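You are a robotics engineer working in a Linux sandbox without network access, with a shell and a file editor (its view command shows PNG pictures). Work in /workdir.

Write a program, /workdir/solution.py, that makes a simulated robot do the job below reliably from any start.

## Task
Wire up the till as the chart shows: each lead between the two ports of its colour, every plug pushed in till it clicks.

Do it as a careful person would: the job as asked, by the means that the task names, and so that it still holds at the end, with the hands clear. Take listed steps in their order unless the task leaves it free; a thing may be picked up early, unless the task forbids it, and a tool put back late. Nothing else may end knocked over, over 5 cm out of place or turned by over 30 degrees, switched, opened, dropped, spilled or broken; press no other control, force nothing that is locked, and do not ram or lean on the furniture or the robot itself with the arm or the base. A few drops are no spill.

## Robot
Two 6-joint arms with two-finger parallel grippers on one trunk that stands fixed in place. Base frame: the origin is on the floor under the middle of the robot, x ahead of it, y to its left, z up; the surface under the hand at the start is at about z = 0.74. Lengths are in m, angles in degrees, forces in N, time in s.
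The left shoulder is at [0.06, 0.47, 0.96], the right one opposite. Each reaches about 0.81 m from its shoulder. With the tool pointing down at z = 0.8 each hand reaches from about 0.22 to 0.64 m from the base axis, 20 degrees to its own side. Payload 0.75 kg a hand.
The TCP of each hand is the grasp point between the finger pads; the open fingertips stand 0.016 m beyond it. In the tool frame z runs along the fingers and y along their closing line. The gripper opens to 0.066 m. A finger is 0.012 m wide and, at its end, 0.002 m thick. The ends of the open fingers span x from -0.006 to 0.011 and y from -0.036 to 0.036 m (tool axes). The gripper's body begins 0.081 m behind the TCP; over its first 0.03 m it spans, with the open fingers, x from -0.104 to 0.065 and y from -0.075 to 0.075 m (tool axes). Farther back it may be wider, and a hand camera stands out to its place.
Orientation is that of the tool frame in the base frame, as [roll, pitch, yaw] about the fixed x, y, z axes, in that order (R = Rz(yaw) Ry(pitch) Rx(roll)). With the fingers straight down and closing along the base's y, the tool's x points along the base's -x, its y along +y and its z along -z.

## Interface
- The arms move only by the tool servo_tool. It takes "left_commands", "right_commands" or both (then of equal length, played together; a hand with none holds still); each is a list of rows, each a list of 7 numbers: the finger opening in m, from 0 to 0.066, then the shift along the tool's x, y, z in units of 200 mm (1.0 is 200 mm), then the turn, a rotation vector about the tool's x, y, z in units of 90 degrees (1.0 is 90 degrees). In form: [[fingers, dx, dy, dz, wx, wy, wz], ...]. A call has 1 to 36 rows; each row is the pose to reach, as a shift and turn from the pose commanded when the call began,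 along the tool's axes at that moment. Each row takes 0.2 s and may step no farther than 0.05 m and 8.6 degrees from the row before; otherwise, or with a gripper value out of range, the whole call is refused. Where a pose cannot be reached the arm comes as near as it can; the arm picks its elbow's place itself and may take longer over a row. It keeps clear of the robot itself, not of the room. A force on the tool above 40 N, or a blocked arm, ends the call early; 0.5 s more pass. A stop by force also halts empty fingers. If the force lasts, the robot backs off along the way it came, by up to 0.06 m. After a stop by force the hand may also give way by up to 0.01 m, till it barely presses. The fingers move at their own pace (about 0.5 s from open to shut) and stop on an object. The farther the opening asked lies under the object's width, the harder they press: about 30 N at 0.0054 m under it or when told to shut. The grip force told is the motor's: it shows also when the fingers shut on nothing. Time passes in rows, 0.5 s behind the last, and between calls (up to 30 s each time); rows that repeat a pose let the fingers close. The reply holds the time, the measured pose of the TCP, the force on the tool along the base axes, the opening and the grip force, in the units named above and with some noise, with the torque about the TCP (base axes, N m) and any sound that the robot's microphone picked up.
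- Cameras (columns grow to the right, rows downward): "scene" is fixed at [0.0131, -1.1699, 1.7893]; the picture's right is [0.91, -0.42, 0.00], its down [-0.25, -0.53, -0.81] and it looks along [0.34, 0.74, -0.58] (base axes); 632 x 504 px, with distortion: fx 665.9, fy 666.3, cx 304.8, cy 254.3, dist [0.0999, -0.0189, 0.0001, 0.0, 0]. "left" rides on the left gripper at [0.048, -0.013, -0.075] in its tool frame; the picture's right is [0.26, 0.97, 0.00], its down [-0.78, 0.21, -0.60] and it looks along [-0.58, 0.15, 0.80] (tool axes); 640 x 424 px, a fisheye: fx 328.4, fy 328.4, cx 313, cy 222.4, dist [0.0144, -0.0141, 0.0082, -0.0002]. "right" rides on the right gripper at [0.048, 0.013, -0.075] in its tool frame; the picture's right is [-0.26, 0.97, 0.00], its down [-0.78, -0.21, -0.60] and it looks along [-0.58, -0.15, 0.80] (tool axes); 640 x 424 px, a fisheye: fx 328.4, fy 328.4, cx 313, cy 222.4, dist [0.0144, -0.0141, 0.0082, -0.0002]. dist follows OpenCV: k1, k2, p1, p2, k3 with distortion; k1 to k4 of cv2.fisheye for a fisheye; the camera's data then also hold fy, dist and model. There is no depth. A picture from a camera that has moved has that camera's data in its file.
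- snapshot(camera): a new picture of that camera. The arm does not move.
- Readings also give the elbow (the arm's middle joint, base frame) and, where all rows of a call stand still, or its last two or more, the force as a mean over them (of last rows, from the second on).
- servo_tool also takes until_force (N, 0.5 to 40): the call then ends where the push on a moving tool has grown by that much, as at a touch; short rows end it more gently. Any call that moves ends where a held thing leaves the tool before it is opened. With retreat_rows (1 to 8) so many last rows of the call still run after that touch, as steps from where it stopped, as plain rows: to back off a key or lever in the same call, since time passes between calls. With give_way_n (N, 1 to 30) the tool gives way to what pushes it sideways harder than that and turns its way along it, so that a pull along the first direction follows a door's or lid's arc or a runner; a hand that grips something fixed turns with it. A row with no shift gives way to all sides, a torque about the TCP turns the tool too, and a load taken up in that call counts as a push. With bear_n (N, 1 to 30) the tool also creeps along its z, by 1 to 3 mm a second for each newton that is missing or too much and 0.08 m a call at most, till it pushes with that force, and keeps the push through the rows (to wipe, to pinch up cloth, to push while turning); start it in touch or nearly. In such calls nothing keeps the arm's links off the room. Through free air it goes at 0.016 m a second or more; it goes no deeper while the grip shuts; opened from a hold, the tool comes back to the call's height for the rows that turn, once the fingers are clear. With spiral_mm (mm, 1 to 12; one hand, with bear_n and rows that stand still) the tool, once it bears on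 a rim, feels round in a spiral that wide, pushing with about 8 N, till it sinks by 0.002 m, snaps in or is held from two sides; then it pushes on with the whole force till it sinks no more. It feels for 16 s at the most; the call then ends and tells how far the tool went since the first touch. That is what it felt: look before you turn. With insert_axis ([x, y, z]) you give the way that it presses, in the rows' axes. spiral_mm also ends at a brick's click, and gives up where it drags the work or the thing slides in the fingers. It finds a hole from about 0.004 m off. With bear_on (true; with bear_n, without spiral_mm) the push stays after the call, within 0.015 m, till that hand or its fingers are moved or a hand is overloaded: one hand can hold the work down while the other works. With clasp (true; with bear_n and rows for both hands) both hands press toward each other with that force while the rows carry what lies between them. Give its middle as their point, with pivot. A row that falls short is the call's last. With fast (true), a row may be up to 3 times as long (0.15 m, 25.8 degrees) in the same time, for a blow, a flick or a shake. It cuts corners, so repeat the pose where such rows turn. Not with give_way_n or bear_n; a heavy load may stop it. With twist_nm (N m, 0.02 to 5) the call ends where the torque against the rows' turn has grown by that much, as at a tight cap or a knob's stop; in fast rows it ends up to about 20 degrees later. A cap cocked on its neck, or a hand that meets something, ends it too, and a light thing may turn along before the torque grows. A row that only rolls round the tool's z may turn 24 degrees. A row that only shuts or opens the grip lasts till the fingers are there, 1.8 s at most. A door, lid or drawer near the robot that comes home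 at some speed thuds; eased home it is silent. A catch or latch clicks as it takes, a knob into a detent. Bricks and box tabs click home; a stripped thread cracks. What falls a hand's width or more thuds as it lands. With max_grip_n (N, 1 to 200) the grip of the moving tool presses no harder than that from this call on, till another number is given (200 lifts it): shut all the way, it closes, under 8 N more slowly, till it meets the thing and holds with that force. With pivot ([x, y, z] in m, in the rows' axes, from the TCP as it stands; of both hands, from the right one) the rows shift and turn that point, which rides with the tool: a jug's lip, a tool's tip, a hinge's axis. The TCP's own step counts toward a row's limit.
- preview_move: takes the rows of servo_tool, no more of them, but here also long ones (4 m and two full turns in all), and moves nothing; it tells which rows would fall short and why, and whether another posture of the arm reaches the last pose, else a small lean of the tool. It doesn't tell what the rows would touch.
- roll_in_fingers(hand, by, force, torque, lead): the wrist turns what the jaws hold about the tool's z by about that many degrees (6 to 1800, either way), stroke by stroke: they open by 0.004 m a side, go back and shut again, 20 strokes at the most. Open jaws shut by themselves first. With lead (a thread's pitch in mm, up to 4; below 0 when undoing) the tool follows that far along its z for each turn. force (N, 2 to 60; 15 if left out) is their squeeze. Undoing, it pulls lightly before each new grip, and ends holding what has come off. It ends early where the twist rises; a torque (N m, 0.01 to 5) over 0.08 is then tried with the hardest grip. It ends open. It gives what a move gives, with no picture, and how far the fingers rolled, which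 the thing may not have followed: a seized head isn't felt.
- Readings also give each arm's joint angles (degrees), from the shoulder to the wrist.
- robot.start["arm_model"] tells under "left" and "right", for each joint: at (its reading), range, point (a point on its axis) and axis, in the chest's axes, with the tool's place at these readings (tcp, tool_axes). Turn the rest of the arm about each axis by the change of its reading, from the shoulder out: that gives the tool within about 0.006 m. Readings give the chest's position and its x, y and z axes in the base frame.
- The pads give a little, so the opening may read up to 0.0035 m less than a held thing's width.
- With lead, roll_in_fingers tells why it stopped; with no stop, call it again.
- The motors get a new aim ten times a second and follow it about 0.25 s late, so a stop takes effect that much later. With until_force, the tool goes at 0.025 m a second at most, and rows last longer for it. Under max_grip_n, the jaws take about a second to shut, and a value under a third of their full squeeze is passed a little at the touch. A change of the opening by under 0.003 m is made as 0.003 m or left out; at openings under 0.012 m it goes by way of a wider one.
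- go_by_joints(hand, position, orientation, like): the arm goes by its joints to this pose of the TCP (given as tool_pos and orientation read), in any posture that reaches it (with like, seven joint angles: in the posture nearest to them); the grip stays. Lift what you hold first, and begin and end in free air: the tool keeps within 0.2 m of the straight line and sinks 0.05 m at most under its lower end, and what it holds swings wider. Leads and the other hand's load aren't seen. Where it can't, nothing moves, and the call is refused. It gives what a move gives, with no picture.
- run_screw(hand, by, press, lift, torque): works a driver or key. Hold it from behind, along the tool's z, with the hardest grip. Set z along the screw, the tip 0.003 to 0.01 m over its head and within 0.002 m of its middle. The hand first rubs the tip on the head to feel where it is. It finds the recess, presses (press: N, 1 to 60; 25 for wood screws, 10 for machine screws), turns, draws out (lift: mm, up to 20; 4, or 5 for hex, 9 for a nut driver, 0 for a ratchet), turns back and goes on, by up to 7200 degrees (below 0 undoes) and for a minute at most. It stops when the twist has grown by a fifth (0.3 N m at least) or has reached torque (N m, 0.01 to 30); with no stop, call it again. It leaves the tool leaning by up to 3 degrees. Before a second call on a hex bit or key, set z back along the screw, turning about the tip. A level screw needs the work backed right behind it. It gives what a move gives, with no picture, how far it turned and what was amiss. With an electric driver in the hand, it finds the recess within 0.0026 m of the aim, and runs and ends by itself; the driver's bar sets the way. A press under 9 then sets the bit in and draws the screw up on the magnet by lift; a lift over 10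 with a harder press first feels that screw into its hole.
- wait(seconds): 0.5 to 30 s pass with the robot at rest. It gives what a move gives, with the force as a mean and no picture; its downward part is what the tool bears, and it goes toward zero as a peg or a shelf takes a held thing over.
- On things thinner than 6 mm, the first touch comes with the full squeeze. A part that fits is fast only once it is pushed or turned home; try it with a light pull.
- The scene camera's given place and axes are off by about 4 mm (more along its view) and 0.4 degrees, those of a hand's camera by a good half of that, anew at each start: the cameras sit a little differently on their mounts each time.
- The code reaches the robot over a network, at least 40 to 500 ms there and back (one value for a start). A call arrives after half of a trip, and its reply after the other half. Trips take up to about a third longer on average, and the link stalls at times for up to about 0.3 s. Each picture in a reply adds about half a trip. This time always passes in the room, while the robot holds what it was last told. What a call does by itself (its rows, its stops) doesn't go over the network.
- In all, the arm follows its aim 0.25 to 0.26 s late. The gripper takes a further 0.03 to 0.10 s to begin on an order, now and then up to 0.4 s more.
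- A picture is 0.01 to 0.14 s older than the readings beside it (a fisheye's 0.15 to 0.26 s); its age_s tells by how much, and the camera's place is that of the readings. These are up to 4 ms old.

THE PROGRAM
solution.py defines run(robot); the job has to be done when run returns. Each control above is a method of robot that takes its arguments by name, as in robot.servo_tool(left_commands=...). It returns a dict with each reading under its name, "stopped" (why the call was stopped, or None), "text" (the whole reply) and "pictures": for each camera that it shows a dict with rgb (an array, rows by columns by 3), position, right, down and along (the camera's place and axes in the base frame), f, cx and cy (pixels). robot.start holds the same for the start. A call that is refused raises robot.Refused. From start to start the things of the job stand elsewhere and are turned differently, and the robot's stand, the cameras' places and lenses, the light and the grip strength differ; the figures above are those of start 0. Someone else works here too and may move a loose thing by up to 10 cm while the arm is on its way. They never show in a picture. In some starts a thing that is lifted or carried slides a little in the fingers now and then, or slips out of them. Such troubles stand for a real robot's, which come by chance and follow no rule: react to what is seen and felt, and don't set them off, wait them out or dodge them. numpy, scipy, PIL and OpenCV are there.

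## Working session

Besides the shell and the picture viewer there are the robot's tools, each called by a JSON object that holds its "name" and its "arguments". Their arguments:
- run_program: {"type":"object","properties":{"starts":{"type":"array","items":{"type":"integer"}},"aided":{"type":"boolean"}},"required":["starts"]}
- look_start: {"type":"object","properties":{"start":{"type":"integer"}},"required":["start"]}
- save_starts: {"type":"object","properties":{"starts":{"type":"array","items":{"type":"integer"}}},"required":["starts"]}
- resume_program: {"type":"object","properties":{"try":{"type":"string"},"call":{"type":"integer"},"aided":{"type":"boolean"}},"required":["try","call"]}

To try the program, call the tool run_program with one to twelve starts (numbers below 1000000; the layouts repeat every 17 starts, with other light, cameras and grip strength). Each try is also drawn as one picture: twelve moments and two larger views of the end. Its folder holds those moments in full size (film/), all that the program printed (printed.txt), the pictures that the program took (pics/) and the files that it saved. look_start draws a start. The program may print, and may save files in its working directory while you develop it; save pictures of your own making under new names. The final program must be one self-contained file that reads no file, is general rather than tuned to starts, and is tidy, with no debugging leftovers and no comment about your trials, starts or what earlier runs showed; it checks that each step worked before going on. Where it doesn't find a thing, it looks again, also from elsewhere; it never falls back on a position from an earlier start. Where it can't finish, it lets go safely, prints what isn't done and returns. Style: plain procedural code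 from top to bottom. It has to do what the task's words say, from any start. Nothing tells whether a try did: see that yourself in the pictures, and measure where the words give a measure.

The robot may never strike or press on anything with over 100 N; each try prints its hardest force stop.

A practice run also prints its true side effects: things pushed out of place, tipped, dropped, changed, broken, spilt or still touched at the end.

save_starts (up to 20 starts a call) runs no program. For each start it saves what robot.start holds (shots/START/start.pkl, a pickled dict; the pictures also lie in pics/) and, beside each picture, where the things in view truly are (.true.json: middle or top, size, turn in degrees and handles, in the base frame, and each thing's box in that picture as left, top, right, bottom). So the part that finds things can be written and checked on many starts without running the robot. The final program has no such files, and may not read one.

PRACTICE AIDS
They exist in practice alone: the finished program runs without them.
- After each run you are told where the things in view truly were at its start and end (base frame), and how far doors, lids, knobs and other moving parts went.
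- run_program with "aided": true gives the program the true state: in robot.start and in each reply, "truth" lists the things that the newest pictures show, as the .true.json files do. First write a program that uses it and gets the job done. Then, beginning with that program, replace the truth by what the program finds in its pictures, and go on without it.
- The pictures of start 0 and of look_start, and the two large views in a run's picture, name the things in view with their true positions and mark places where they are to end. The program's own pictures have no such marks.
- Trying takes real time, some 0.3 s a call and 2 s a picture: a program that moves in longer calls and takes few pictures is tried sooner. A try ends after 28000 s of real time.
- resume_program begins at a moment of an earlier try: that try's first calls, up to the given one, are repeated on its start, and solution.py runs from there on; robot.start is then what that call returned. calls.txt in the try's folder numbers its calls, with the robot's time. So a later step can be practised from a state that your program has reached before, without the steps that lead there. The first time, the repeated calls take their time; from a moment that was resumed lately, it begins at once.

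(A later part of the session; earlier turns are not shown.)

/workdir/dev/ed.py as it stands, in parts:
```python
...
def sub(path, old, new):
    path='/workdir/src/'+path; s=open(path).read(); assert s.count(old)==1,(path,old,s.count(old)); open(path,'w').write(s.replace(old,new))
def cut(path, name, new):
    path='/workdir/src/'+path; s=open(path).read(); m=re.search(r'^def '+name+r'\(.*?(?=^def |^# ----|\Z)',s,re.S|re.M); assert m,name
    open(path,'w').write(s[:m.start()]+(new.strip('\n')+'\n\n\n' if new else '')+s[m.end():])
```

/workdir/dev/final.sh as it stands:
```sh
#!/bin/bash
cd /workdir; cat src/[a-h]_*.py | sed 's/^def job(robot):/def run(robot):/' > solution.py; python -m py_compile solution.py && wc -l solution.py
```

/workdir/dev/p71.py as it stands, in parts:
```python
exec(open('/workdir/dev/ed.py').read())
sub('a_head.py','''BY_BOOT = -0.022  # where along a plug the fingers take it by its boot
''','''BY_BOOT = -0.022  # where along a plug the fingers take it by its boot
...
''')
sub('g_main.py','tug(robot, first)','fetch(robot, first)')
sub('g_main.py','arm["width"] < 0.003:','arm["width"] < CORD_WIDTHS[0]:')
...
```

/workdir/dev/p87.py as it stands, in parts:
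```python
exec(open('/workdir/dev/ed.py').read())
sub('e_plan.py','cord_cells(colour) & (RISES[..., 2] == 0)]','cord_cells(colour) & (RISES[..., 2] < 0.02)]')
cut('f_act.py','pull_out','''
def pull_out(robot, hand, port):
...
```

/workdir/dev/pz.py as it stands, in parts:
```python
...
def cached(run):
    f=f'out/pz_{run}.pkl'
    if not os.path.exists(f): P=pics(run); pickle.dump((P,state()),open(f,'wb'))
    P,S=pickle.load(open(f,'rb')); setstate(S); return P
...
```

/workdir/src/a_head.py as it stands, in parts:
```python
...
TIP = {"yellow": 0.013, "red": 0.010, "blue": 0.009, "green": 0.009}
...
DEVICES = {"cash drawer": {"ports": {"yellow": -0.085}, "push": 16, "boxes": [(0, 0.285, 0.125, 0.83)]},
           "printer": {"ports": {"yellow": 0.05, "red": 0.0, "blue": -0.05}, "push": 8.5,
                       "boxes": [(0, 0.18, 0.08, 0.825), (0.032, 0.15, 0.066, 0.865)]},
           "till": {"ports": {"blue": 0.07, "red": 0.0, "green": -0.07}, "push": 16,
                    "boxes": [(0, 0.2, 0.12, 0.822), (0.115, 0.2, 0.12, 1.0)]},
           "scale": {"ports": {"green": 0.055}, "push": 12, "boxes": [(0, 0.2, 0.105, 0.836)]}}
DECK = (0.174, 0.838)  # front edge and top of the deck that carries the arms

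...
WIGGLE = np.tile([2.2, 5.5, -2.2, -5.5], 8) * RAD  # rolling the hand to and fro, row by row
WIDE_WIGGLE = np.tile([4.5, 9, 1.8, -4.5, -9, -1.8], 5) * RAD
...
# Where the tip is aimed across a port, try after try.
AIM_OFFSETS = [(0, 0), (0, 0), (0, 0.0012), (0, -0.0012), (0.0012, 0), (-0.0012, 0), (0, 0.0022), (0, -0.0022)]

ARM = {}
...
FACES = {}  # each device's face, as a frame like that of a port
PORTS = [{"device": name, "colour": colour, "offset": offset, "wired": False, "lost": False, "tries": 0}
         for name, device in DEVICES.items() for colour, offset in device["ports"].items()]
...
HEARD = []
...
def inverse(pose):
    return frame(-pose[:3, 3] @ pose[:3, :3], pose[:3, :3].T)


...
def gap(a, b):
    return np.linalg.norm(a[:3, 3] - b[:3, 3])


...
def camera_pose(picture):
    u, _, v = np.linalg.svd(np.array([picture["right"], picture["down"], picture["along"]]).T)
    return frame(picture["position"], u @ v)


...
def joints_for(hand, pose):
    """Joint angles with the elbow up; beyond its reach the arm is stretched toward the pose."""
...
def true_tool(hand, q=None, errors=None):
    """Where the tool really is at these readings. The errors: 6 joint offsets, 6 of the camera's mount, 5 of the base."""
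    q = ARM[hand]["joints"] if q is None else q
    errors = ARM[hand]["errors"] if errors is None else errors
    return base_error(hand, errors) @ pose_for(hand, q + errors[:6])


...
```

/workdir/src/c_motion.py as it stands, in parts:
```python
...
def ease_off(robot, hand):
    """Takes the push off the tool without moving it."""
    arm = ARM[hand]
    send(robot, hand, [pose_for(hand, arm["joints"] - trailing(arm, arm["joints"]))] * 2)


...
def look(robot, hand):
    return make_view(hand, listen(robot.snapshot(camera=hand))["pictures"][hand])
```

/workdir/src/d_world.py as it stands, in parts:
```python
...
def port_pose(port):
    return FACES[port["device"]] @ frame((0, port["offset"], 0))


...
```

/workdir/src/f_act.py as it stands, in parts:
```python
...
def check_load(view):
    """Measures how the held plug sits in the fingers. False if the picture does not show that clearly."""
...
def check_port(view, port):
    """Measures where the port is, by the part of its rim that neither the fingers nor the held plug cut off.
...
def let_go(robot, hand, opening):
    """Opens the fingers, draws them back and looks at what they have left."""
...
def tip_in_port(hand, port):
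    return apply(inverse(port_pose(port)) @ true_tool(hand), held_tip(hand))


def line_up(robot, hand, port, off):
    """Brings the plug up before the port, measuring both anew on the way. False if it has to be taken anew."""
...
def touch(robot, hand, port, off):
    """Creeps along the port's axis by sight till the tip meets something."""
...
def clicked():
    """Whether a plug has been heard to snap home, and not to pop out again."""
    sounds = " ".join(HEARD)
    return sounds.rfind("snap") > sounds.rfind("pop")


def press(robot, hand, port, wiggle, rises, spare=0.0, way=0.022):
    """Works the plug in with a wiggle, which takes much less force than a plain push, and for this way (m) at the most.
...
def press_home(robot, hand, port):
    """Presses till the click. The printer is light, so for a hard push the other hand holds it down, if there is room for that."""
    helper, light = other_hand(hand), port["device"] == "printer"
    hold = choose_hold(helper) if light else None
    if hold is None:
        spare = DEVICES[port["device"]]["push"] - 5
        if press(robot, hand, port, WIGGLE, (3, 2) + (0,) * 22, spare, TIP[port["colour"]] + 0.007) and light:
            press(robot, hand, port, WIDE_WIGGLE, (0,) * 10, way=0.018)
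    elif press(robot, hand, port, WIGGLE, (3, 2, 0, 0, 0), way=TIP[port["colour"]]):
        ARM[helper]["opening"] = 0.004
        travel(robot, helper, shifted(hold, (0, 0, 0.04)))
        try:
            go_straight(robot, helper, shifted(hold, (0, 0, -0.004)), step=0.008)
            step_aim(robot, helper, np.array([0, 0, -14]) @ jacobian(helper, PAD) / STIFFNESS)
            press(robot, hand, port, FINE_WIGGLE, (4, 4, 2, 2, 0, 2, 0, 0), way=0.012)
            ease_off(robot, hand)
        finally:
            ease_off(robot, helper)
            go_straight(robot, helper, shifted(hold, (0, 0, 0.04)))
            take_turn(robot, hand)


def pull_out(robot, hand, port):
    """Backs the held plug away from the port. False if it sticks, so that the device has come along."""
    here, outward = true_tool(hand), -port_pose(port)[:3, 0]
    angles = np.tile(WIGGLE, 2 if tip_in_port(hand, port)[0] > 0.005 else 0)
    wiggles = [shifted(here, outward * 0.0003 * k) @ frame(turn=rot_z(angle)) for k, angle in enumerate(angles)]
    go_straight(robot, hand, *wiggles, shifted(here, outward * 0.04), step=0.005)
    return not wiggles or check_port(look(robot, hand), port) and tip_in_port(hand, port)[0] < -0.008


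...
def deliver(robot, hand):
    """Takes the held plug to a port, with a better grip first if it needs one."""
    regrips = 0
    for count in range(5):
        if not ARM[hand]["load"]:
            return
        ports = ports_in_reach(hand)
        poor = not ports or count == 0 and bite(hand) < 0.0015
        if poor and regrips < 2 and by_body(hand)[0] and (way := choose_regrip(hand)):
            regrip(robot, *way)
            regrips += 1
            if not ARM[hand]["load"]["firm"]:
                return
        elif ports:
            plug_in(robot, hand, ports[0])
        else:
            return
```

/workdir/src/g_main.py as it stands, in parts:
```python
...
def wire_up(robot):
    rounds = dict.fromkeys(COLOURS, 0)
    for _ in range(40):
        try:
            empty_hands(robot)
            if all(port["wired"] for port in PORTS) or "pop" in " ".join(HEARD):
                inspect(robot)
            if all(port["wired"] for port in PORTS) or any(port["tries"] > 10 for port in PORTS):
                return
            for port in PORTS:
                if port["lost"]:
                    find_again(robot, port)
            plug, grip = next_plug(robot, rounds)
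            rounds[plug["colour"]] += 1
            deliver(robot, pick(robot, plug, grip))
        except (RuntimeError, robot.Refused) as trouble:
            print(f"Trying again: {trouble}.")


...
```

```bash
cd /workdir && python - <<'EOF'
exec(open('/workdir/dev/ed.py').read())
sub('a_head.py','''DECK = (0.174''','''LEEWAY = 0.04  # how far a device may be pushed out of its place in all
DECK = (0.174''')
sub('a_head.py','''PORTS = [{''','''PUSHED = dict.fromkeys(DEVICES, 0.0)  # how far plugs have pushed it
PORTS = [{''')
sub('a_head.py','AIM_OFFSETS = [(0, 0), (0, 0), (0, 0.0012), (0, -0.0012), (0.0012, 0), (-0.0012, 0), (0, 0.0022), (0, -0.0022)]',
 'AIM_OFFSETS = [(0, 0), (0, 0), (0, 0), (0, -0.0012), (0, 0.0012), (0.0012, 0), (-0.0012, 0), (0, -0.0022), (0, 0.0022)]')
sub('f_act.py','''        spare = DEVICES[port["device"]]["push"] - 5
        if press(robot, hand, port, WIGGLE, (3, 2) + (0,) * 22, spare, TIP[port["colour"]] + 0.007) and light:
            press(robot, hand, port, WIDE_WIGGLE, (0,) * 10, way=0.018)
''','''        spare, leeway = DEVICES[port["device"]]["push"] - 5, LEEWAY - PUSHED[port["device"]]
        stalled = press(robot, hand, port, WIGGLE, (3, 2) + (0,) * 22, spare, TIP[port["colour"]] + min(0.007, leeway))
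        if stalled and light and leeway > 0.012:
            press(robot, hand, port, WIDE_WIGGLE, (0,) * 6, way=0.004)
''')
sub('f_act.py','''    return not wiggles or check_port(look(robot, hand), port) and tip_in_port(hand, port)[0] < -0.008
''','''    if not wiggles:
        return True
    view = look(robot, hand)
    check_load(view)
    return check_port(view, port) and tip_in_port(hand, port)[0] < -0.008
''')
cut('f_act.py','plug_in','''def hopeless(port):
    """Whether an empty port has been tried too often, or its device may not be pushed any farther."""
    return not port["wired"] and (port["tries"] > 10 or PUSHED[port["device"]] > LEEWAY)


def plug_in(robot, hand, port):
    """Puts the held plug into the port, or backs away with it if that fails. One that sticks half way is pushed on,
    and one that has pushed the device away is to be taken anew."""
    off = np.array(AIM_OFFSETS[port["tries"] % len(AIM_OFFSETS)])
    if not line_up(robot, hand, port, off):
        return
    port["tries"] += 1
    HEARD.clear()
    for _ in range(3):
        try:
            touch(robot, hand, port, off)
            if not clicked():
                press_home(robot, hand, port)
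        except RuntimeError as trouble:
            print(f"The push was cut short: {trouble}.")
        ease_off(robot, hand)
        if clicked():
            port["wired"] = True
            PUSHED[port["device"]] += max(0, tip_in_port(hand, port)[0] - TIP[port["colour"]] - 0.004)
            let_go(robot, hand, ARM[hand]["width"] + 0.011)
            return
        before = port_pose(port)
        free = pull_out(robot, hand, port)
        PUSHED[port["device"]] += gap(before, port_pose(port))
        ARM[hand]["load"]["firm"] = gap(before, port_pose(port)) < 0.004
        if free or hopeless(port):
            return
''')
sub('f_act.py','''        elif ports:
''','''        elif ports and not hopeless(ports[0]):
''')
sub('g_main.py','''any(port["tries"] > 10 for port in PORTS)''','''any(hopeless(port) for port in PORTS)''')
EOF
dev/final.sh; cat out/t6.txt
cat > dev/t7.py <<'EOF'
exec(open('dev/pz.py').read())
run=sys.argv[1]; P=cached(run); a,b=int(sys.argv[2]),int(sys.argv[3])
L=[l.split() for l in open(glob.glob(f'runs/{run}*/calls.txt')[0])]; T=np.array([0]+[float(l[1]) for l in L]); last=0; out=[]
for c,t,n,h,p in P:
    d=np.diff(T[last:c]); last=c
    if a<=c<=b:
        q=joints_for(h,camera_pose(p)@inverse(ARM[h]['mount'])); X=true_tool(h,q)[:3,3]*1000
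        k=int(np.sum((d>6.9)&(d<7.9)))
        out.append((f'\n   <{len(d)} calls, {k} long> ' if len(d)>11 else '')+f'{c}{h[0].upper()}({X[0]:.0f},{X[1]:.0f},{X[2]:.0f})')
print(' '.join(out))
EOF
python dev/t7.py 088_start325 27 1100
```

```text
2004 solution.py
True
printer [417.   88.7 785.3] [ 0.   0.  -4.9]
till [ 433.3 -141.7  785.3] [ 0.   0.  -0.2]
cash drawer [400.8 311.4 785.3] [ 0.   0.  11.4]
scale [ 396.4 -383.2  785.3] [ 0.  0. -2.]
True
printer [491.3  85.2 785.3] [ 0.   0.  -0.2]
till [ 494.3 -146.7  785.3] [0.  0.  2.9]
cash drawer [490.4 321.3 785.3] [0.  0.  2.5]
scale [ 510.6 -396.3  785.3] [ 0.   0.  -6.3]
True
printer [542.9 143.6 785.3] [0.  0.  0.5]
till [503.7 -83.5 785.3] [0.  0.  0.2]
cash drawer [516.3 367.9 785.3] [ 0.   0.  16.4]
scale [ 531.6 -347.9  785.3] [0.  0.  6.7]
29R(245,-218,805) 32R(218,-182,781) 36R(212,-177,759) 38R(212,-175,814) 42R(347,46,801) 44R(352,42,801) 
   <39 calls, 10 long> 84R(359,42,798) 87R(366,19,799) 89R(376,16,799) 
   <28 calls, 6 long> 118R(394,21,862) 121L(253,130,817) 123L(233,116,777) 127L(225,107,760) 129L(224,107,816) 133L(356,64,802) 135L(379,69,799) 
   <19 calls, 2 long> 155L(388,65,858) 158R(361,-174,827) 160R(376,-167,781) 164R(383,-164,761) 166R(381,-163,817) 174R(371,-165,758) 176R(371,-166,816) 179R(366,-209,803) 181R(380,-211,798) 
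   <21 calls, 6 long> 203R(405,-212,861) 206L(342,-16,816) 208L(361,-25,782) 213L(371,-28,765) 215L(371,-27,823) 226L(373,-29,759) 228L(373,-31,819) 231L(331,208,806) 233L(344,215,801) 
   <23 calls, 4 long> 257L(362,221,854) 259L(324,-10,821) 262L(330,-49,775) 266L(337,-52,760) 268L(337,-52,813) 271L(353,115,804) 273L(367,116,802) 
   <34 calls, 8 long> 308L(398,126,862) 311R(320,-148,824) 313R(325,-142,779) 317R(332,-139,757) 319R(333,-138,811) 322R(330,-325,801) 324R(344,-325,800) 
   <20 calls, 4 long> 345R(365,-330,857) 347R(284,-74,819) 350R(318,-84,778) 354R(318,-85,755) 356R(318,-83,812) 363R(299,-137,805) 365R(269,31,820) 368R(272,-6,779) 374R(267,-3,755) 376R(266,-3,807) 386R(276,-17,758) 388R(277,-14,819) 391R(360,-142,801) 393R(376,-141,799) 
   <19 calls, 3 long> 413R(394,-143,857) 416L(310,19,876) 419R(324,-168,824) 421R(324,-163,778) 426R(324,-162,756) 428R(323,-162,810) 435R(300,-138,804) 437R(332,-188,827) 440R(324,-186,781) 444R(328,-187,758) 446R(328,-189,813) 453R(327,-146,804) 455R(314,-184,807) 457R(352,-189,778) 461R(364,-190,759) 463R(364,-189,814) 470R(320,-10,816) 472R(363,-34,825) 474R(361,-36,776) 478R(364,-34,756) 480R(366,-33,811) 487R(349,-37,825) 489R(356,-40,824) 491R(356,-39,779) 495R(358,-38,755) 497R(357,-38,811) 504R(328,-114,827) 506R(315,-114,823) 508R(329,-112,781) 514R(310,-108,761) 516R(308,-110,811) 523R(317,23,826) 525R(332,-15,826) 527R(333,10,779) 531R(327,16,760) 533R(327,17,814) 542R(345,-37,831) 544R(352,-39,823) 546R(352,-37,776) 551R(352,-37,756) 553R(352,-37,817) 562R(325,-80,818) 565L(262,-78,814) 568L(309,-75,777) 572L(321,-78,759) 574L(322,-77,814) 582L(323,73,820) 584L(343,13,823) 593L(274,-17,821) 596R(350,11,824) 599R(351,12,775) 605R(297,2,761) 607R(294,4,808) 615R(339,-89,823) 618L(264,-19,816) 625L(294,-41,759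) 627L(294,-42,814) 630R(335,-116,889) 632R(323,-93,844) 639L(329,-1,901) 641R(326,-69,829) 644R(363,-72,797) 654R(275,-113,824) 656R(314,-72,878) 658R(311,-134,879) 660R(285,-122,825) 662R(286,-123,778) 666R(285,-125,756) 668R(284,-125,810) 675R(331,-136,824) 678L(271,-88,812) 684L(303,-112,759) 686L(303,-111,815) 689R(332,-181,891) 691R(321,-160,851) 698L(331,-68,905) 700R(327,-139,833) 711R(324,-128,758) 713R(323,-128,813) 722R(329,-121,817) 725L(278,-85,802) 728R(316,-152,817) 734R(311,-111,760) 736R(311,-113,816) 740L(334,-105,876) 745L(326,-99,915) 754R(323,-141,809) 756R(279,-178,825) 759R(345,-214,782) 765R(346,-208,760) 767R(344,-210,813) 776R(343,59,831) 779L(332,62,823) 782L(337,40,778) 787L(337,43,756) 789L(338,41,815) 797L(320,151,817) 799L(310,22,878) 801L(369,165,827) 803L(363,166,778) 807L(365,164,756) 809L(365,164,810) 816L(335,120,818) 818L(315,54,812) 828L(323,56,817) 830L(346,171,826) 832L(359,179,827) 834L(368,169,778) 838L(370,169,756) 840L(373,167,812) 847L(306,-4,809) 849L(311,20,882) 852R(313,-25,874) 854R(329,21,928) 856R(258,-62,833) 858R(256,-52,782) 862R(256,-45,762) 864R(255,-45,816) 872R(349,-95,826) 874R(371,-67,822) 876R(371,-65,780) 881R(373,-63,757) 883R(374,-61,814) 890R(344,52,827) 893L(334,73,821) 895L(342,51,780) 900L(342,37,762) 902L(339,37,816) 912L(310,61,804) 914L(309,22,881) 917R(317,-54,808) 920L(313,21,874) 923R(307,-19,819) 926L(305,10,820) 929L(309,4,784) 933L(315,14,760) 935L(315,13,817) 940L(306,-4,820) 942L(302,15,831) 944L(310,14,780) 949L(312,-36,759) 951L(312,-42,813) 956L(301,-38,827) 959R(342,-55,825) 961R(326,-39,780) 966R(307,-80,763) 968R(310,-81,815) 975R(278,-42,828) 977R(270,-117,824) 980R(295,-77,779) 985L(314,21,875) 988R(308,-23,872) 990R(330,20,928) 993L(276,-60,817) 995L(285,-64,782) 999L(287,-70,760) 1001L(288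,-70,817) 1006L(277,-63,829)
```

```bash
cd /workdir && ls -la solution.py out/solution_088.py && wc -l solution.py && diff <(cat out/solution_088.py) solution.py | head -200; cat dev/final.sh
```

```text
-rw-r--r-- 1 agent agent 103511 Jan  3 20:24 out/solution_088.py
-rw-r--r-- 1 agent agent 104432 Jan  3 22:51 solution.py
2004 solution.py
44a45
> LEEWAY = 0.04  # how far a device may be pushed out of its place in all
81c82
< AIM_OFFSETS = [(0, 0), (0, 0), (0, 0.0012), (0, -0.0012), (0.0012, 0), (-0.0012, 0), (0, 0.0022), (0, -0.0022)]
---
> AIM_OFFSETS = [(0, 0), (0, 0), (0, 0), (0, -0.0012), (0, 0.0012), (0.0012, 0), (-0.0012, 0), (0, -0.0022), (0, 0.0022)]
85a87
> PUSHED = dict.fromkeys(DEVICES, 0.0)  # how far plugs have pushed it
1839,1841c1841,1844
<         spare = DEVICES[port["device"]]["push"] - 5
<         if press(robot, hand, port, WIGGLE, (3, 2) + (0,) * 22, spare, TIP[port["colour"]] + 0.007) and light:
<             press(robot, hand, port, WIDE_WIGGLE, (0,) * 10, way=0.018)
---
>         spare, leeway = DEVICES[port["device"]]["push"] - 5, LEEWAY - PUSHED[port["device"]]
>         stalled = press(robot, hand, port, WIGGLE, (3, 2) + (0,) * 22, spare, TIP[port["colour"]] + min(0.007, leeway))
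>         if stalled and light and leeway > 0.012:
>             press(robot, hand, port, WIDE_WIGGLE, (0,) * 6, way=0.004)
1862c1865,1874
<     return not wiggles or check_port(look(robot, hand), port) and tip_in_port(hand, port)[0] < -0.008
---
>     if not wiggles:
>         return True
>     view = look(robot, hand)
>     check_load(view)
>     return check_port(view, port) and tip_in_port(hand, port)[0] < -0.008
> 
> 
> def hopeless(port):
>     """Whether an empty port has been tried too often, or its device may not be pushed any farther."""
>     return not port["wired"] and (port["tries"] > 10 or PUSHED[port["device"]] > LEEWAY)
1866c1878,1879
<     """Puts the held plug into the port, or backs away with it if that fails. One that sticks half way is pushed on."""
---
>     """Puts the held plug into the port, or backs away with it if that fails. One that sticks half way is pushed on,
>     and one that has pushed the device away is to be taken anew."""
1881a1895
>             PUSHED[port["device"]] += max(0, tip_in_port(hand, port)[0] - TIP[port["colour"]] - 0.004)
1884c1898,1902
<         if pull_out(robot, hand, port):
---
>         before = port_pose(port)
>         free = pull_out(robot, hand, port)
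>         PUSHED[port["device"]] += gap(before, port_pose(port))
>         ARM[hand]["load"]["firm"] = gap(before, port_pose(port)) < 0.004
>         if free or hopeless(port):
1901c1919
<         elif ports:
---
>         elif ports and not hopeless(ports[0]):
1958c1976
<             if all(port["wired"] for port in PORTS) or any(port["tries"] > 10 for port in PORTS):
---
>             if all(port["wired"] for port in PORTS) or any(hopeless(port) for port in PORTS):
#!/bin/bash
cd /workdir; cat src/[a-h]_*.py | sed 's/^def job(robot):/def run(robot):/' > solution.py; python -m py_compile solution.py && wc -l solution.py
```

```bash
cd /workdir && ls -dt tries/* runs/* 2>/dev/null | head -8; ls; for d in $(ls -dt */0[89]*_start* 2>/dev/null | head -6); do echo $d; wc -l $d/calls.txt; head -3 $d/calls.txt | cut -c1-200; tail -3 $d/printed.txt | cut -c1-200; done
```

```text
runs/095_start323
runs/094_start323
runs/093_start323
runs/092_start323
runs/091_start323
runs/090_start323
runs/088_start323
runs/088_start325
__pycache__
dev
out
pics
runs
shots
solution.py
src
src_bak_033
src_bak_044
src_bak_045
src_bak_064
src_bak_070
src_bak_073
src_bak_079
src_bak_080
src_bak_083
src_bak_087
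src_bak_088
start0
runs/095_start323
431 runs/095_start323/calls.txt
1 5.3 s servo_tool
2 8.0 s servo_tool
3 8.1 s snapshot
pull tip [ 9.4  9.4 -5. ] F [ 15. -14.  -4.] ('red', [486, 161, 785], -90.0, 91) ('blu', [470, 110, 784], -89.0, 99) ('rec', [591, 159, 807], -91.0, 0) False
pull tip [ 1.3  8.7 -6.4] F [ 15. -14.  -5.] ('red', [486, 161, 785], -90.0, 91) ('blu', [462, 110, 782], -89.0, 99) ('rec', [591, 159, 807], -91.0, 0) False
pull tip [-6.5  8.2 -5.9] F [ 14. -14.  -5.] ('red', [486, 161, 784], -90.0, 91) ('blu', [454, 110, 783], -90.0, 99) ('rec', [591, 159, 807], -91.0, 0) False
runs/094_start323
349 runs/094_start323/calls.txt
1 5.3 s servo_tool
2 8.0 s servo_tool
3 8.1 s snapshot
    with contextlib.redirect_stdout(open('t.txt','w')):
         ^^^^^^^^^^
NameError: name 'contextlib' is not defined. Did you forget to import 'contextlib'?
runs/093_start323
411 runs/093_start323/calls.txt
1 5.3 s servo_tool
2 8.0 s servo_tool
3 8.1 s snapshot
   [59] !! stopped=None heard=snap []
  r13 tip [14.7 -0.6 -2. ] F [-8.  1. -0.] ('red', [480, 150, 784], -88.0, 91) ('blu', [480, 101, 785], -90.0, 90) ('rec', [586, 153, 807], -89.0, 0) True
eased tip [14.8 -0.6 -1.9] F [-15.  14.   3.] ('red', [480, 150, 784], -88.0, 91) ('blu', [480, 101, 785], -90.0, 89) ('rec', [586, 153, 807], -89.0, 0) True
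runs/092_start323
410 runs/092_start323/calls.txt
1 5.3 s servo_tool
2 8.0 s servo_tool
3 8.1 s snapshot
pull tip [12.9  1.  -1.6] F [ 18. -15.  -8.] ('red', [477, 152, 784], -89.0, 91) ('blu', [476, 102, 784], -89.0, 93) ('rec', [582, 153, 807], -90.0, 0) True
pull tip [ 8.3  4.6 -1.6] F [ 19. -15.  -8.] ('red', [474, 157, 784], -91.0, 91) ('blu', [471, 106, 784], -89.0, 93) ('rec', [580, 153, 807], -92.0, 0) True
pull tip [ 3.1  9.1 -1.7] F [ 17. -13.  -8.] ('red', [471, 162, 784], -93.0, 91) ('blu', [466, 111, 784], -89.0, 92) ('rec', [576, 155, 807], -94.0, 0) True
runs/091_start323
397 runs/091_start323/calls.txt
1 5.3 s servo_tool
2 8.0 s servo_tool
3 8.1 s snapshot
pull tip [16.3 -3.6  5.8] F [ 22. -19.  -3.] ('red', [479, 146, 785], -87.0, 91) ('blu', [474, 97, 804], -91.0, 46) ('rec', [585, 150, 807], -88.0, 0) False
pull tip [ 8.9 -2.9  6.9] F [ 20. -18.  -3.] ('red', [479, 146, 785], -87.0, 91) ('blu', [466, 97, 805], -91.0, 46) ('rec', [585, 150, 807], -88.0, 0) False
pull tip [ 0.2 -2.8  7.3] F [ 20. -17.  -3.] ('red', [479, 146, 785], -87.0, 91) ('blu', [457, 98, 805], -91.0, 46) ('rec', [585, 150, 807], -88.0, 0) False
runs/090_start323
50 runs/090_start323/calls.txt
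1 5.3 s servo_tool
2 8.0 s servo_tool
3 8.1 s snapshot
     drawn [143.5  62.9  79.3] [-179.9   48.1  155.4] [22.98 -4.97  4.2 ] 24.0
     eased [143.   62.9  79.3] [-179.9   48.   155.4] [21.74 -3.82  4.21] 22.0
after [493.9  93.5 784.7] [ 0.  -0.1  7.2] [([0.573, 0.156, 0.807], -83.0, 0)]
```

```bash
cd /workdir && sed -n 1760,2004p solution.py
```

```text
def line_up(robot, hand, port, off):
    """Brings the plug up before the port, measuring both anew on the way. False if it has to be taken anew."""
    load = ARM[hand]["load"]
    tight = spare_cord(load["colour"], seated(port) @ frame((-0.07, 0, 0))) < 0
    depths = (-0.043, -0.032, -0.024) if tight else (-0.062, -0.042, -0.026)
    travel(robot, hand, tool_at_port(port, load["pose"], depths[0], off + [0, 0.008]))
    for depth, above in zip(depths[1:], (0.004, 0.002)):
        go_straight(robot, hand, tool_at_port(port, load["pose"], depth, off + [0, above]), step=0.008)
        view = look(robot, hand)
        load["firm"] = check_load(view)
        if not any(other is port for other in ports_in_reach(hand)):
            return False
        if not check_port(view, port):
            port["lost"] = True
            raise RuntimeError(f"the {port['colour']} port of the {port['device']} is not where it was")
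    return True


def creep(robot, hand, port, shift):
    """Moves the aim by a shift along the port's axes.
    The shoulder and the elbow have much play, so they only ever turn the way that leads into the port."""
    arm, axes = ARM[hand], port_pose(port)[:3, :3]
    step, inward = (readings_for(hand, shifted(true_tool(hand), axes @ s)) - arm["joints"] for s in (shift, [0.001, 0, 0]))
    way = np.r_[np.sign(step[0]) if abs(step[0]) > 0.05 * RAD else arm["way"][0], np.sign(inward[1:3]), arm["way"][3:]]
    step[1:3] *= step[1:3] * way[1:3] > 0
    step += 0.6 * (way != arm["way"]) * way * (LAG[1] - LAG[0])
    arm["way"] = way
    step_aim(robot, hand, step)


def touch(robot, hand, port, off):
    """Creeps along the port's axis by sight till the tip meets something."""
    arm = ARM[hand]
    free = [arm["force"]]
    while len(free) < 15 and (tip := tip_in_port(hand, port))[0] < -0.004:
        creep(robot, hand, port, [np.clip(-0.4 * tip[0], 0.002, 0.005), *0.6 * (off - tip[1:])])
        free.append(arm["force"])
    for _ in range(14):
        tip = tip_in_port(hand, port)
        if (np.median(free[-4:], axis=0) - arm["force"]) @ port_pose(port)[:3, 0] > 1.2 or tip[0] > 0.005:
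            return
        creep(robot, hand, port, [0.001, *0.4 * (off - tip[1:])])


def clicked():
    """Whether a plug has been heard to snap home, and not to pop out again."""
    sounds = " ".join(HEARD)
    return sounds.rfind("snap") > sounds.rfind("pop")


def press(robot, hand, port, wiggle, rises, spare=0.0, way=0.022):
    """Works the plug in with a wiggle, which takes much less force than a plain push, and for this way (m) at the most.
    Round by round the push grows by these rises (N), or else by what is spare while the plug makes little headway.
    True if the plug has entered but is not home yet."""
    arm, inward = ARM[hand], port_pose(port)[:3, 0]
    first = depth = tip_in_port(hand, port)[0]
    moved = sag = 0.0
    for count, rise in enumerate(rises):
        extra = min(1.2, spare) if moved < 0.0005 and not rise else 0.0
        spare -= extra
        sag, sagged = max(0, -0.0015 - tip_in_port(hand, port)[2]), sag
        shift = inward * moved + [0, 0, 2.3 * sag - 2 * sagged]
        step = readings_for(hand, shifted(true_tool(hand), shift)) - arm["joints"]
        step += (rise + extra) * inward @ jacobian(hand, held_tip(hand)) / STIFFNESS
        aim = pose_for(hand, joints_for(hand, arm["aim"]) + step)
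        send(robot, hand, [aim @ frame(turn=rot_z(angle)) for angle in wiggle] + [aim] * 2)
        moved = max(0, tip_in_port(hand, port)[0] - depth)
        depth += moved
        entered = depth > 0.005 or depth - first > 0.003
        if clicked() or depth - first > way or count >= 4 and not entered:
            break
    return entered and not clicked()


def press_home(robot, hand, port):
    """Presses till the click. The printer is light, so for a hard push the other hand holds it down, if there is room for that."""
    helper, light = other_hand(hand), port["device"] == "printer"
    hold = choose_hold(helper) if light else None
    if hold is None:
        spare, leeway = DEVICES[port["device"]]["push"] - 5, LEEWAY - PUSHED[port["device"]]
        stalled = press(robot, hand, port, WIGGLE, (3, 2) + (0,) * 22, spare, TIP[port["colour"]] + min(0.007, leeway))
        if stalled and light and leeway > 0.012:
            press(robot, hand, port, WIDE_WIGGLE, (0,) * 6, way=0.004)
    elif press(robot, hand, port, WIGGLE, (3, 2, 0, 0, 0), way=TIP[port["colour"]]):
        ARM[helper]["opening"] = 0.004
        travel(robot, helper, shifted(hold, (0, 0, 0.04)))
        try:
            go_straight(robot, helper, shifted(hold, (0, 0, -0.004)), step=0.008)
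            step_aim(robot, helper, np.array([0, 0, -14]) @ jacobian(helper, PAD) / STIFFNESS)
            press(robot, hand, port, FINE_WIGGLE, (4, 4, 2, 2, 0, 2, 0, 0), way=0.012)
            ease_off(robot, hand)
        finally:
            ease_off(robot, helper)
            go_straight(robot, helper, shifted(hold, (0, 0, 0.04)))
            take_turn(robot, hand)


def pull_out(robot, hand, port):
    """Backs the held plug away from the port. False if it sticks, so that the device has come along."""
    here, outward = true_tool(hand), -port_pose(port)[:3, 0]
    angles = np.tile(WIGGLE, 2 if tip_in_port(hand, port)[0] > 0.005 else 0)
    wiggles = [shifted(here, outward * 0.0003 * k) @ frame(turn=rot_z(angle)) for k, angle in enumerate(angles)]
    go_straight(robot, hand, *wiggles, shifted(here, outward * 0.04), step=0.005)
    if not wiggles:
        return True
    view = look(robot, hand)
    check_load(view)
    return check_port(view, port) and tip_in_port(hand, port)[0] < -0.008


def hopeless(port):
    """Whether an empty port has been tried too often, or its device may not be pushed any farther."""
    return not port["wired"] and (port["tries"] > 10 or PUSHED[port["device"]] > LEEWAY)


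def plug_in(robot, hand, port):
    """Puts the held plug into the port, or backs away with it if that fails. One that sticks half way is pushed on,
    and one that has pushed the device away is to be taken anew."""
    off = np.array(AIM_OFFSETS[port["tries"] % len(AIM_OFFSETS)])
    if not line_up(robot, hand, port, off):
        return
    port["tries"] += 1
    HEARD.clear()
    for _ in range(3):
        try:
            touch(robot, hand, port, off)
            if not clicked():
                press_home(robot, hand, port)
        except RuntimeError as trouble:
            print(f"The push was cut short: {trouble}.")
        ease_off(robot, hand)
        if clicked():
            port["wired"] = True
            PUSHED[port["device"]] += max(0, tip_in_port(hand, port)[0] - TIP[port["colour"]] - 0.004)
            let_go(robot, hand, ARM[hand]["width"] + 0.011)
            return
        before = port_pose(port)
        free = pull_out(robot, hand, port)
        PUSHED[port["device"]] += gap(before, port_pose(port))
        ARM[hand]["load"]["firm"] = gap(before, port_pose(port)) < 0.004
        if free or hopeless(port):
            return


def deliver(robot, hand):
    """Takes the held plug to a port, with a better grip first if it needs one."""
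    regrips = 0
    for count in range(5):
        if not ARM[hand]["load"]:
            return
        ports = ports_in_reach(hand)
        poor = not ports or count == 0 and bite(hand) < 0.0015
        if poor and regrips < 2 and by_body(hand)[0] and (way := choose_regrip(hand)):
            regrip(robot, *way)
            regrips += 1
            if not ARM[hand]["load"]["firm"]:
                return
        elif ports and not hopeless(ports[0]):
            plug_in(robot, hand, ports[0])
        else:
            return


# ---------------------------------------------------------------- the job

def urgency(plug):
    """A plug that lies close to a device, to the deck or to the table's edge is best taken before other leads get in the way."""
    place, near = plug["pose"][:3, 3], max(DECK[0] + 0.076, TABLE["edge"] + 0.035)
    return np.clip(150 * (0.09 - clearance(place[None], device_boxes())), 0, 6) + np.clip(300 * (near - place[0]), 0, 14)


def next_plug(robot, rounds):
    """The plug to take next, and the grip for it: easy ones first, and a lead that is begun before the others."""
    open_colours = [colour for colour in COLOURS if empty_ports(colour)]
    ranks = {colour: 2.5 * len(empty_ports(colour)) + 0.5 * ORDER.index(colour) + 2 * max(0, rounds[colour] - 4)
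             for colour in open_colours}
    first = min(ranks, key=ranks.get)
    if not LOOSE[first]:
        rounds[first] += 1
        search(robot, first)
    plugs = [plug for colour in open_colours for plug in LOOSE[colour] if sum(gap(plug["pose"], pose) < 0.02 for pose, _ in MISSES) < 4]
    choices = [(ranks[plug["colour"]] + grip["cost"] - urgency(plug), plug, grip) for plug in plugs
               for grip in [choose_grip(plug)] if grip and grip["cost"] < 9 + rounds[plug["colour"]]]
    if not LOOSE[first] or not choices:
        rounds[first] += 1
        fetch(robot, first)
        raise RuntimeError(f"the {first} lead had to be moved first")
    return min(choices, key=lambda choice: choice[0])[1:]


def empty_hands(robot):
    """After a mishap: a plug that is still held is laid down, and both hands come up clear of things."""
    for hand, arm in ARM.items():
        if arm["load"] and arm["width"] < CORD_WIDTHS[0]:
            arm["load"] = None
        if true_tool(hand)[2, 3] < 0.8:
            ease_off(robot, hand)
            if not arm["load"] and arm["opening"] == 0:
                set_fingers(robot, hand, arm["width"] + 0.012)
            if arm["load"]:
                go_straight(robot, hand, shifted(true_tool(hand), -0.03 * (true_tool(hand) @ arm["load"]["pose"])[:3, 0]))
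            draw_back(robot, hand, 0.045)
        if arm["load"]:
            lay_down(robot, hand)
        arm["opening"] = max(arm["opening"], 0.03)


def wire_up(robot):
    rounds = dict.fromkeys(COLOURS, 0)
    for _ in range(40):
        try:
            empty_hands(robot)
            if all(port["wired"] for port in PORTS) or "pop" in " ".join(HEARD):
                inspect(robot)
            if all(port["wired"] for port in PORTS) or any(hopeless(port) for port in PORTS):
                return
            for port in PORTS:
                if port["lost"]:
                    find_again(robot, port)
            plug, grip = next_plug(robot, rounds)
            rounds[plug["colour"]] += 1
            deliver(robot, pick(robot, plug, grip))
        except (RuntimeError, robot.Refused) as trouble:
            print(f"Trying again: {trouble}.")


def run(robot):
    for hand in HANDS:
        set_up_arm(robot.start, hand)
    try:
        survey(robot)
        wire_up(robot)
    except (RuntimeError, robot.Refused) as trouble:
        print(f"Giving up: {trouble}.")
    try:
        empty_hands(robot)
        for hand in HANDS:
            take_turn(robot, hand)
    except (RuntimeError, robot.Refused) as trouble:
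        print(f"The hands could not be cleared: {trouble}.")
    for port in PORTS:
        if not port["wired"]:
            print(f"Not done: the {port['colour']} port of the {port['device']} has no plug.")
```

{"name": "save_starts", "arguments": {"starts": [200]}}

```text
shots/200: start.pkl, pics/000_scene.true.json, pics/000_right.true.json, pics/000_left.true.json
```

```bash
cd /workdir && bash dev/final.sh && cp solution.py out/solution_096.py && rm -rf src_bak_096 && cp -r src src_bak_096 && python -m pyflakes solution.py 2>&1 | head; ls runs | sed 's/.*start//' | sort -n | uniq | tr '\n' ' '
```

```text
2004 solution.py
python3.13: No module named pyflakes
0 1 2 3 4 5 6 7 8 9 10 11 12 13 14 15 16 19 27 30 32 33 34 35 37 38 39 40 41 42 43 44 45 46 51 52 53 54 55 56 61 64 65 66 67 70 312 323 324 325 326 327 328 329 330 331 332 333 334 
```

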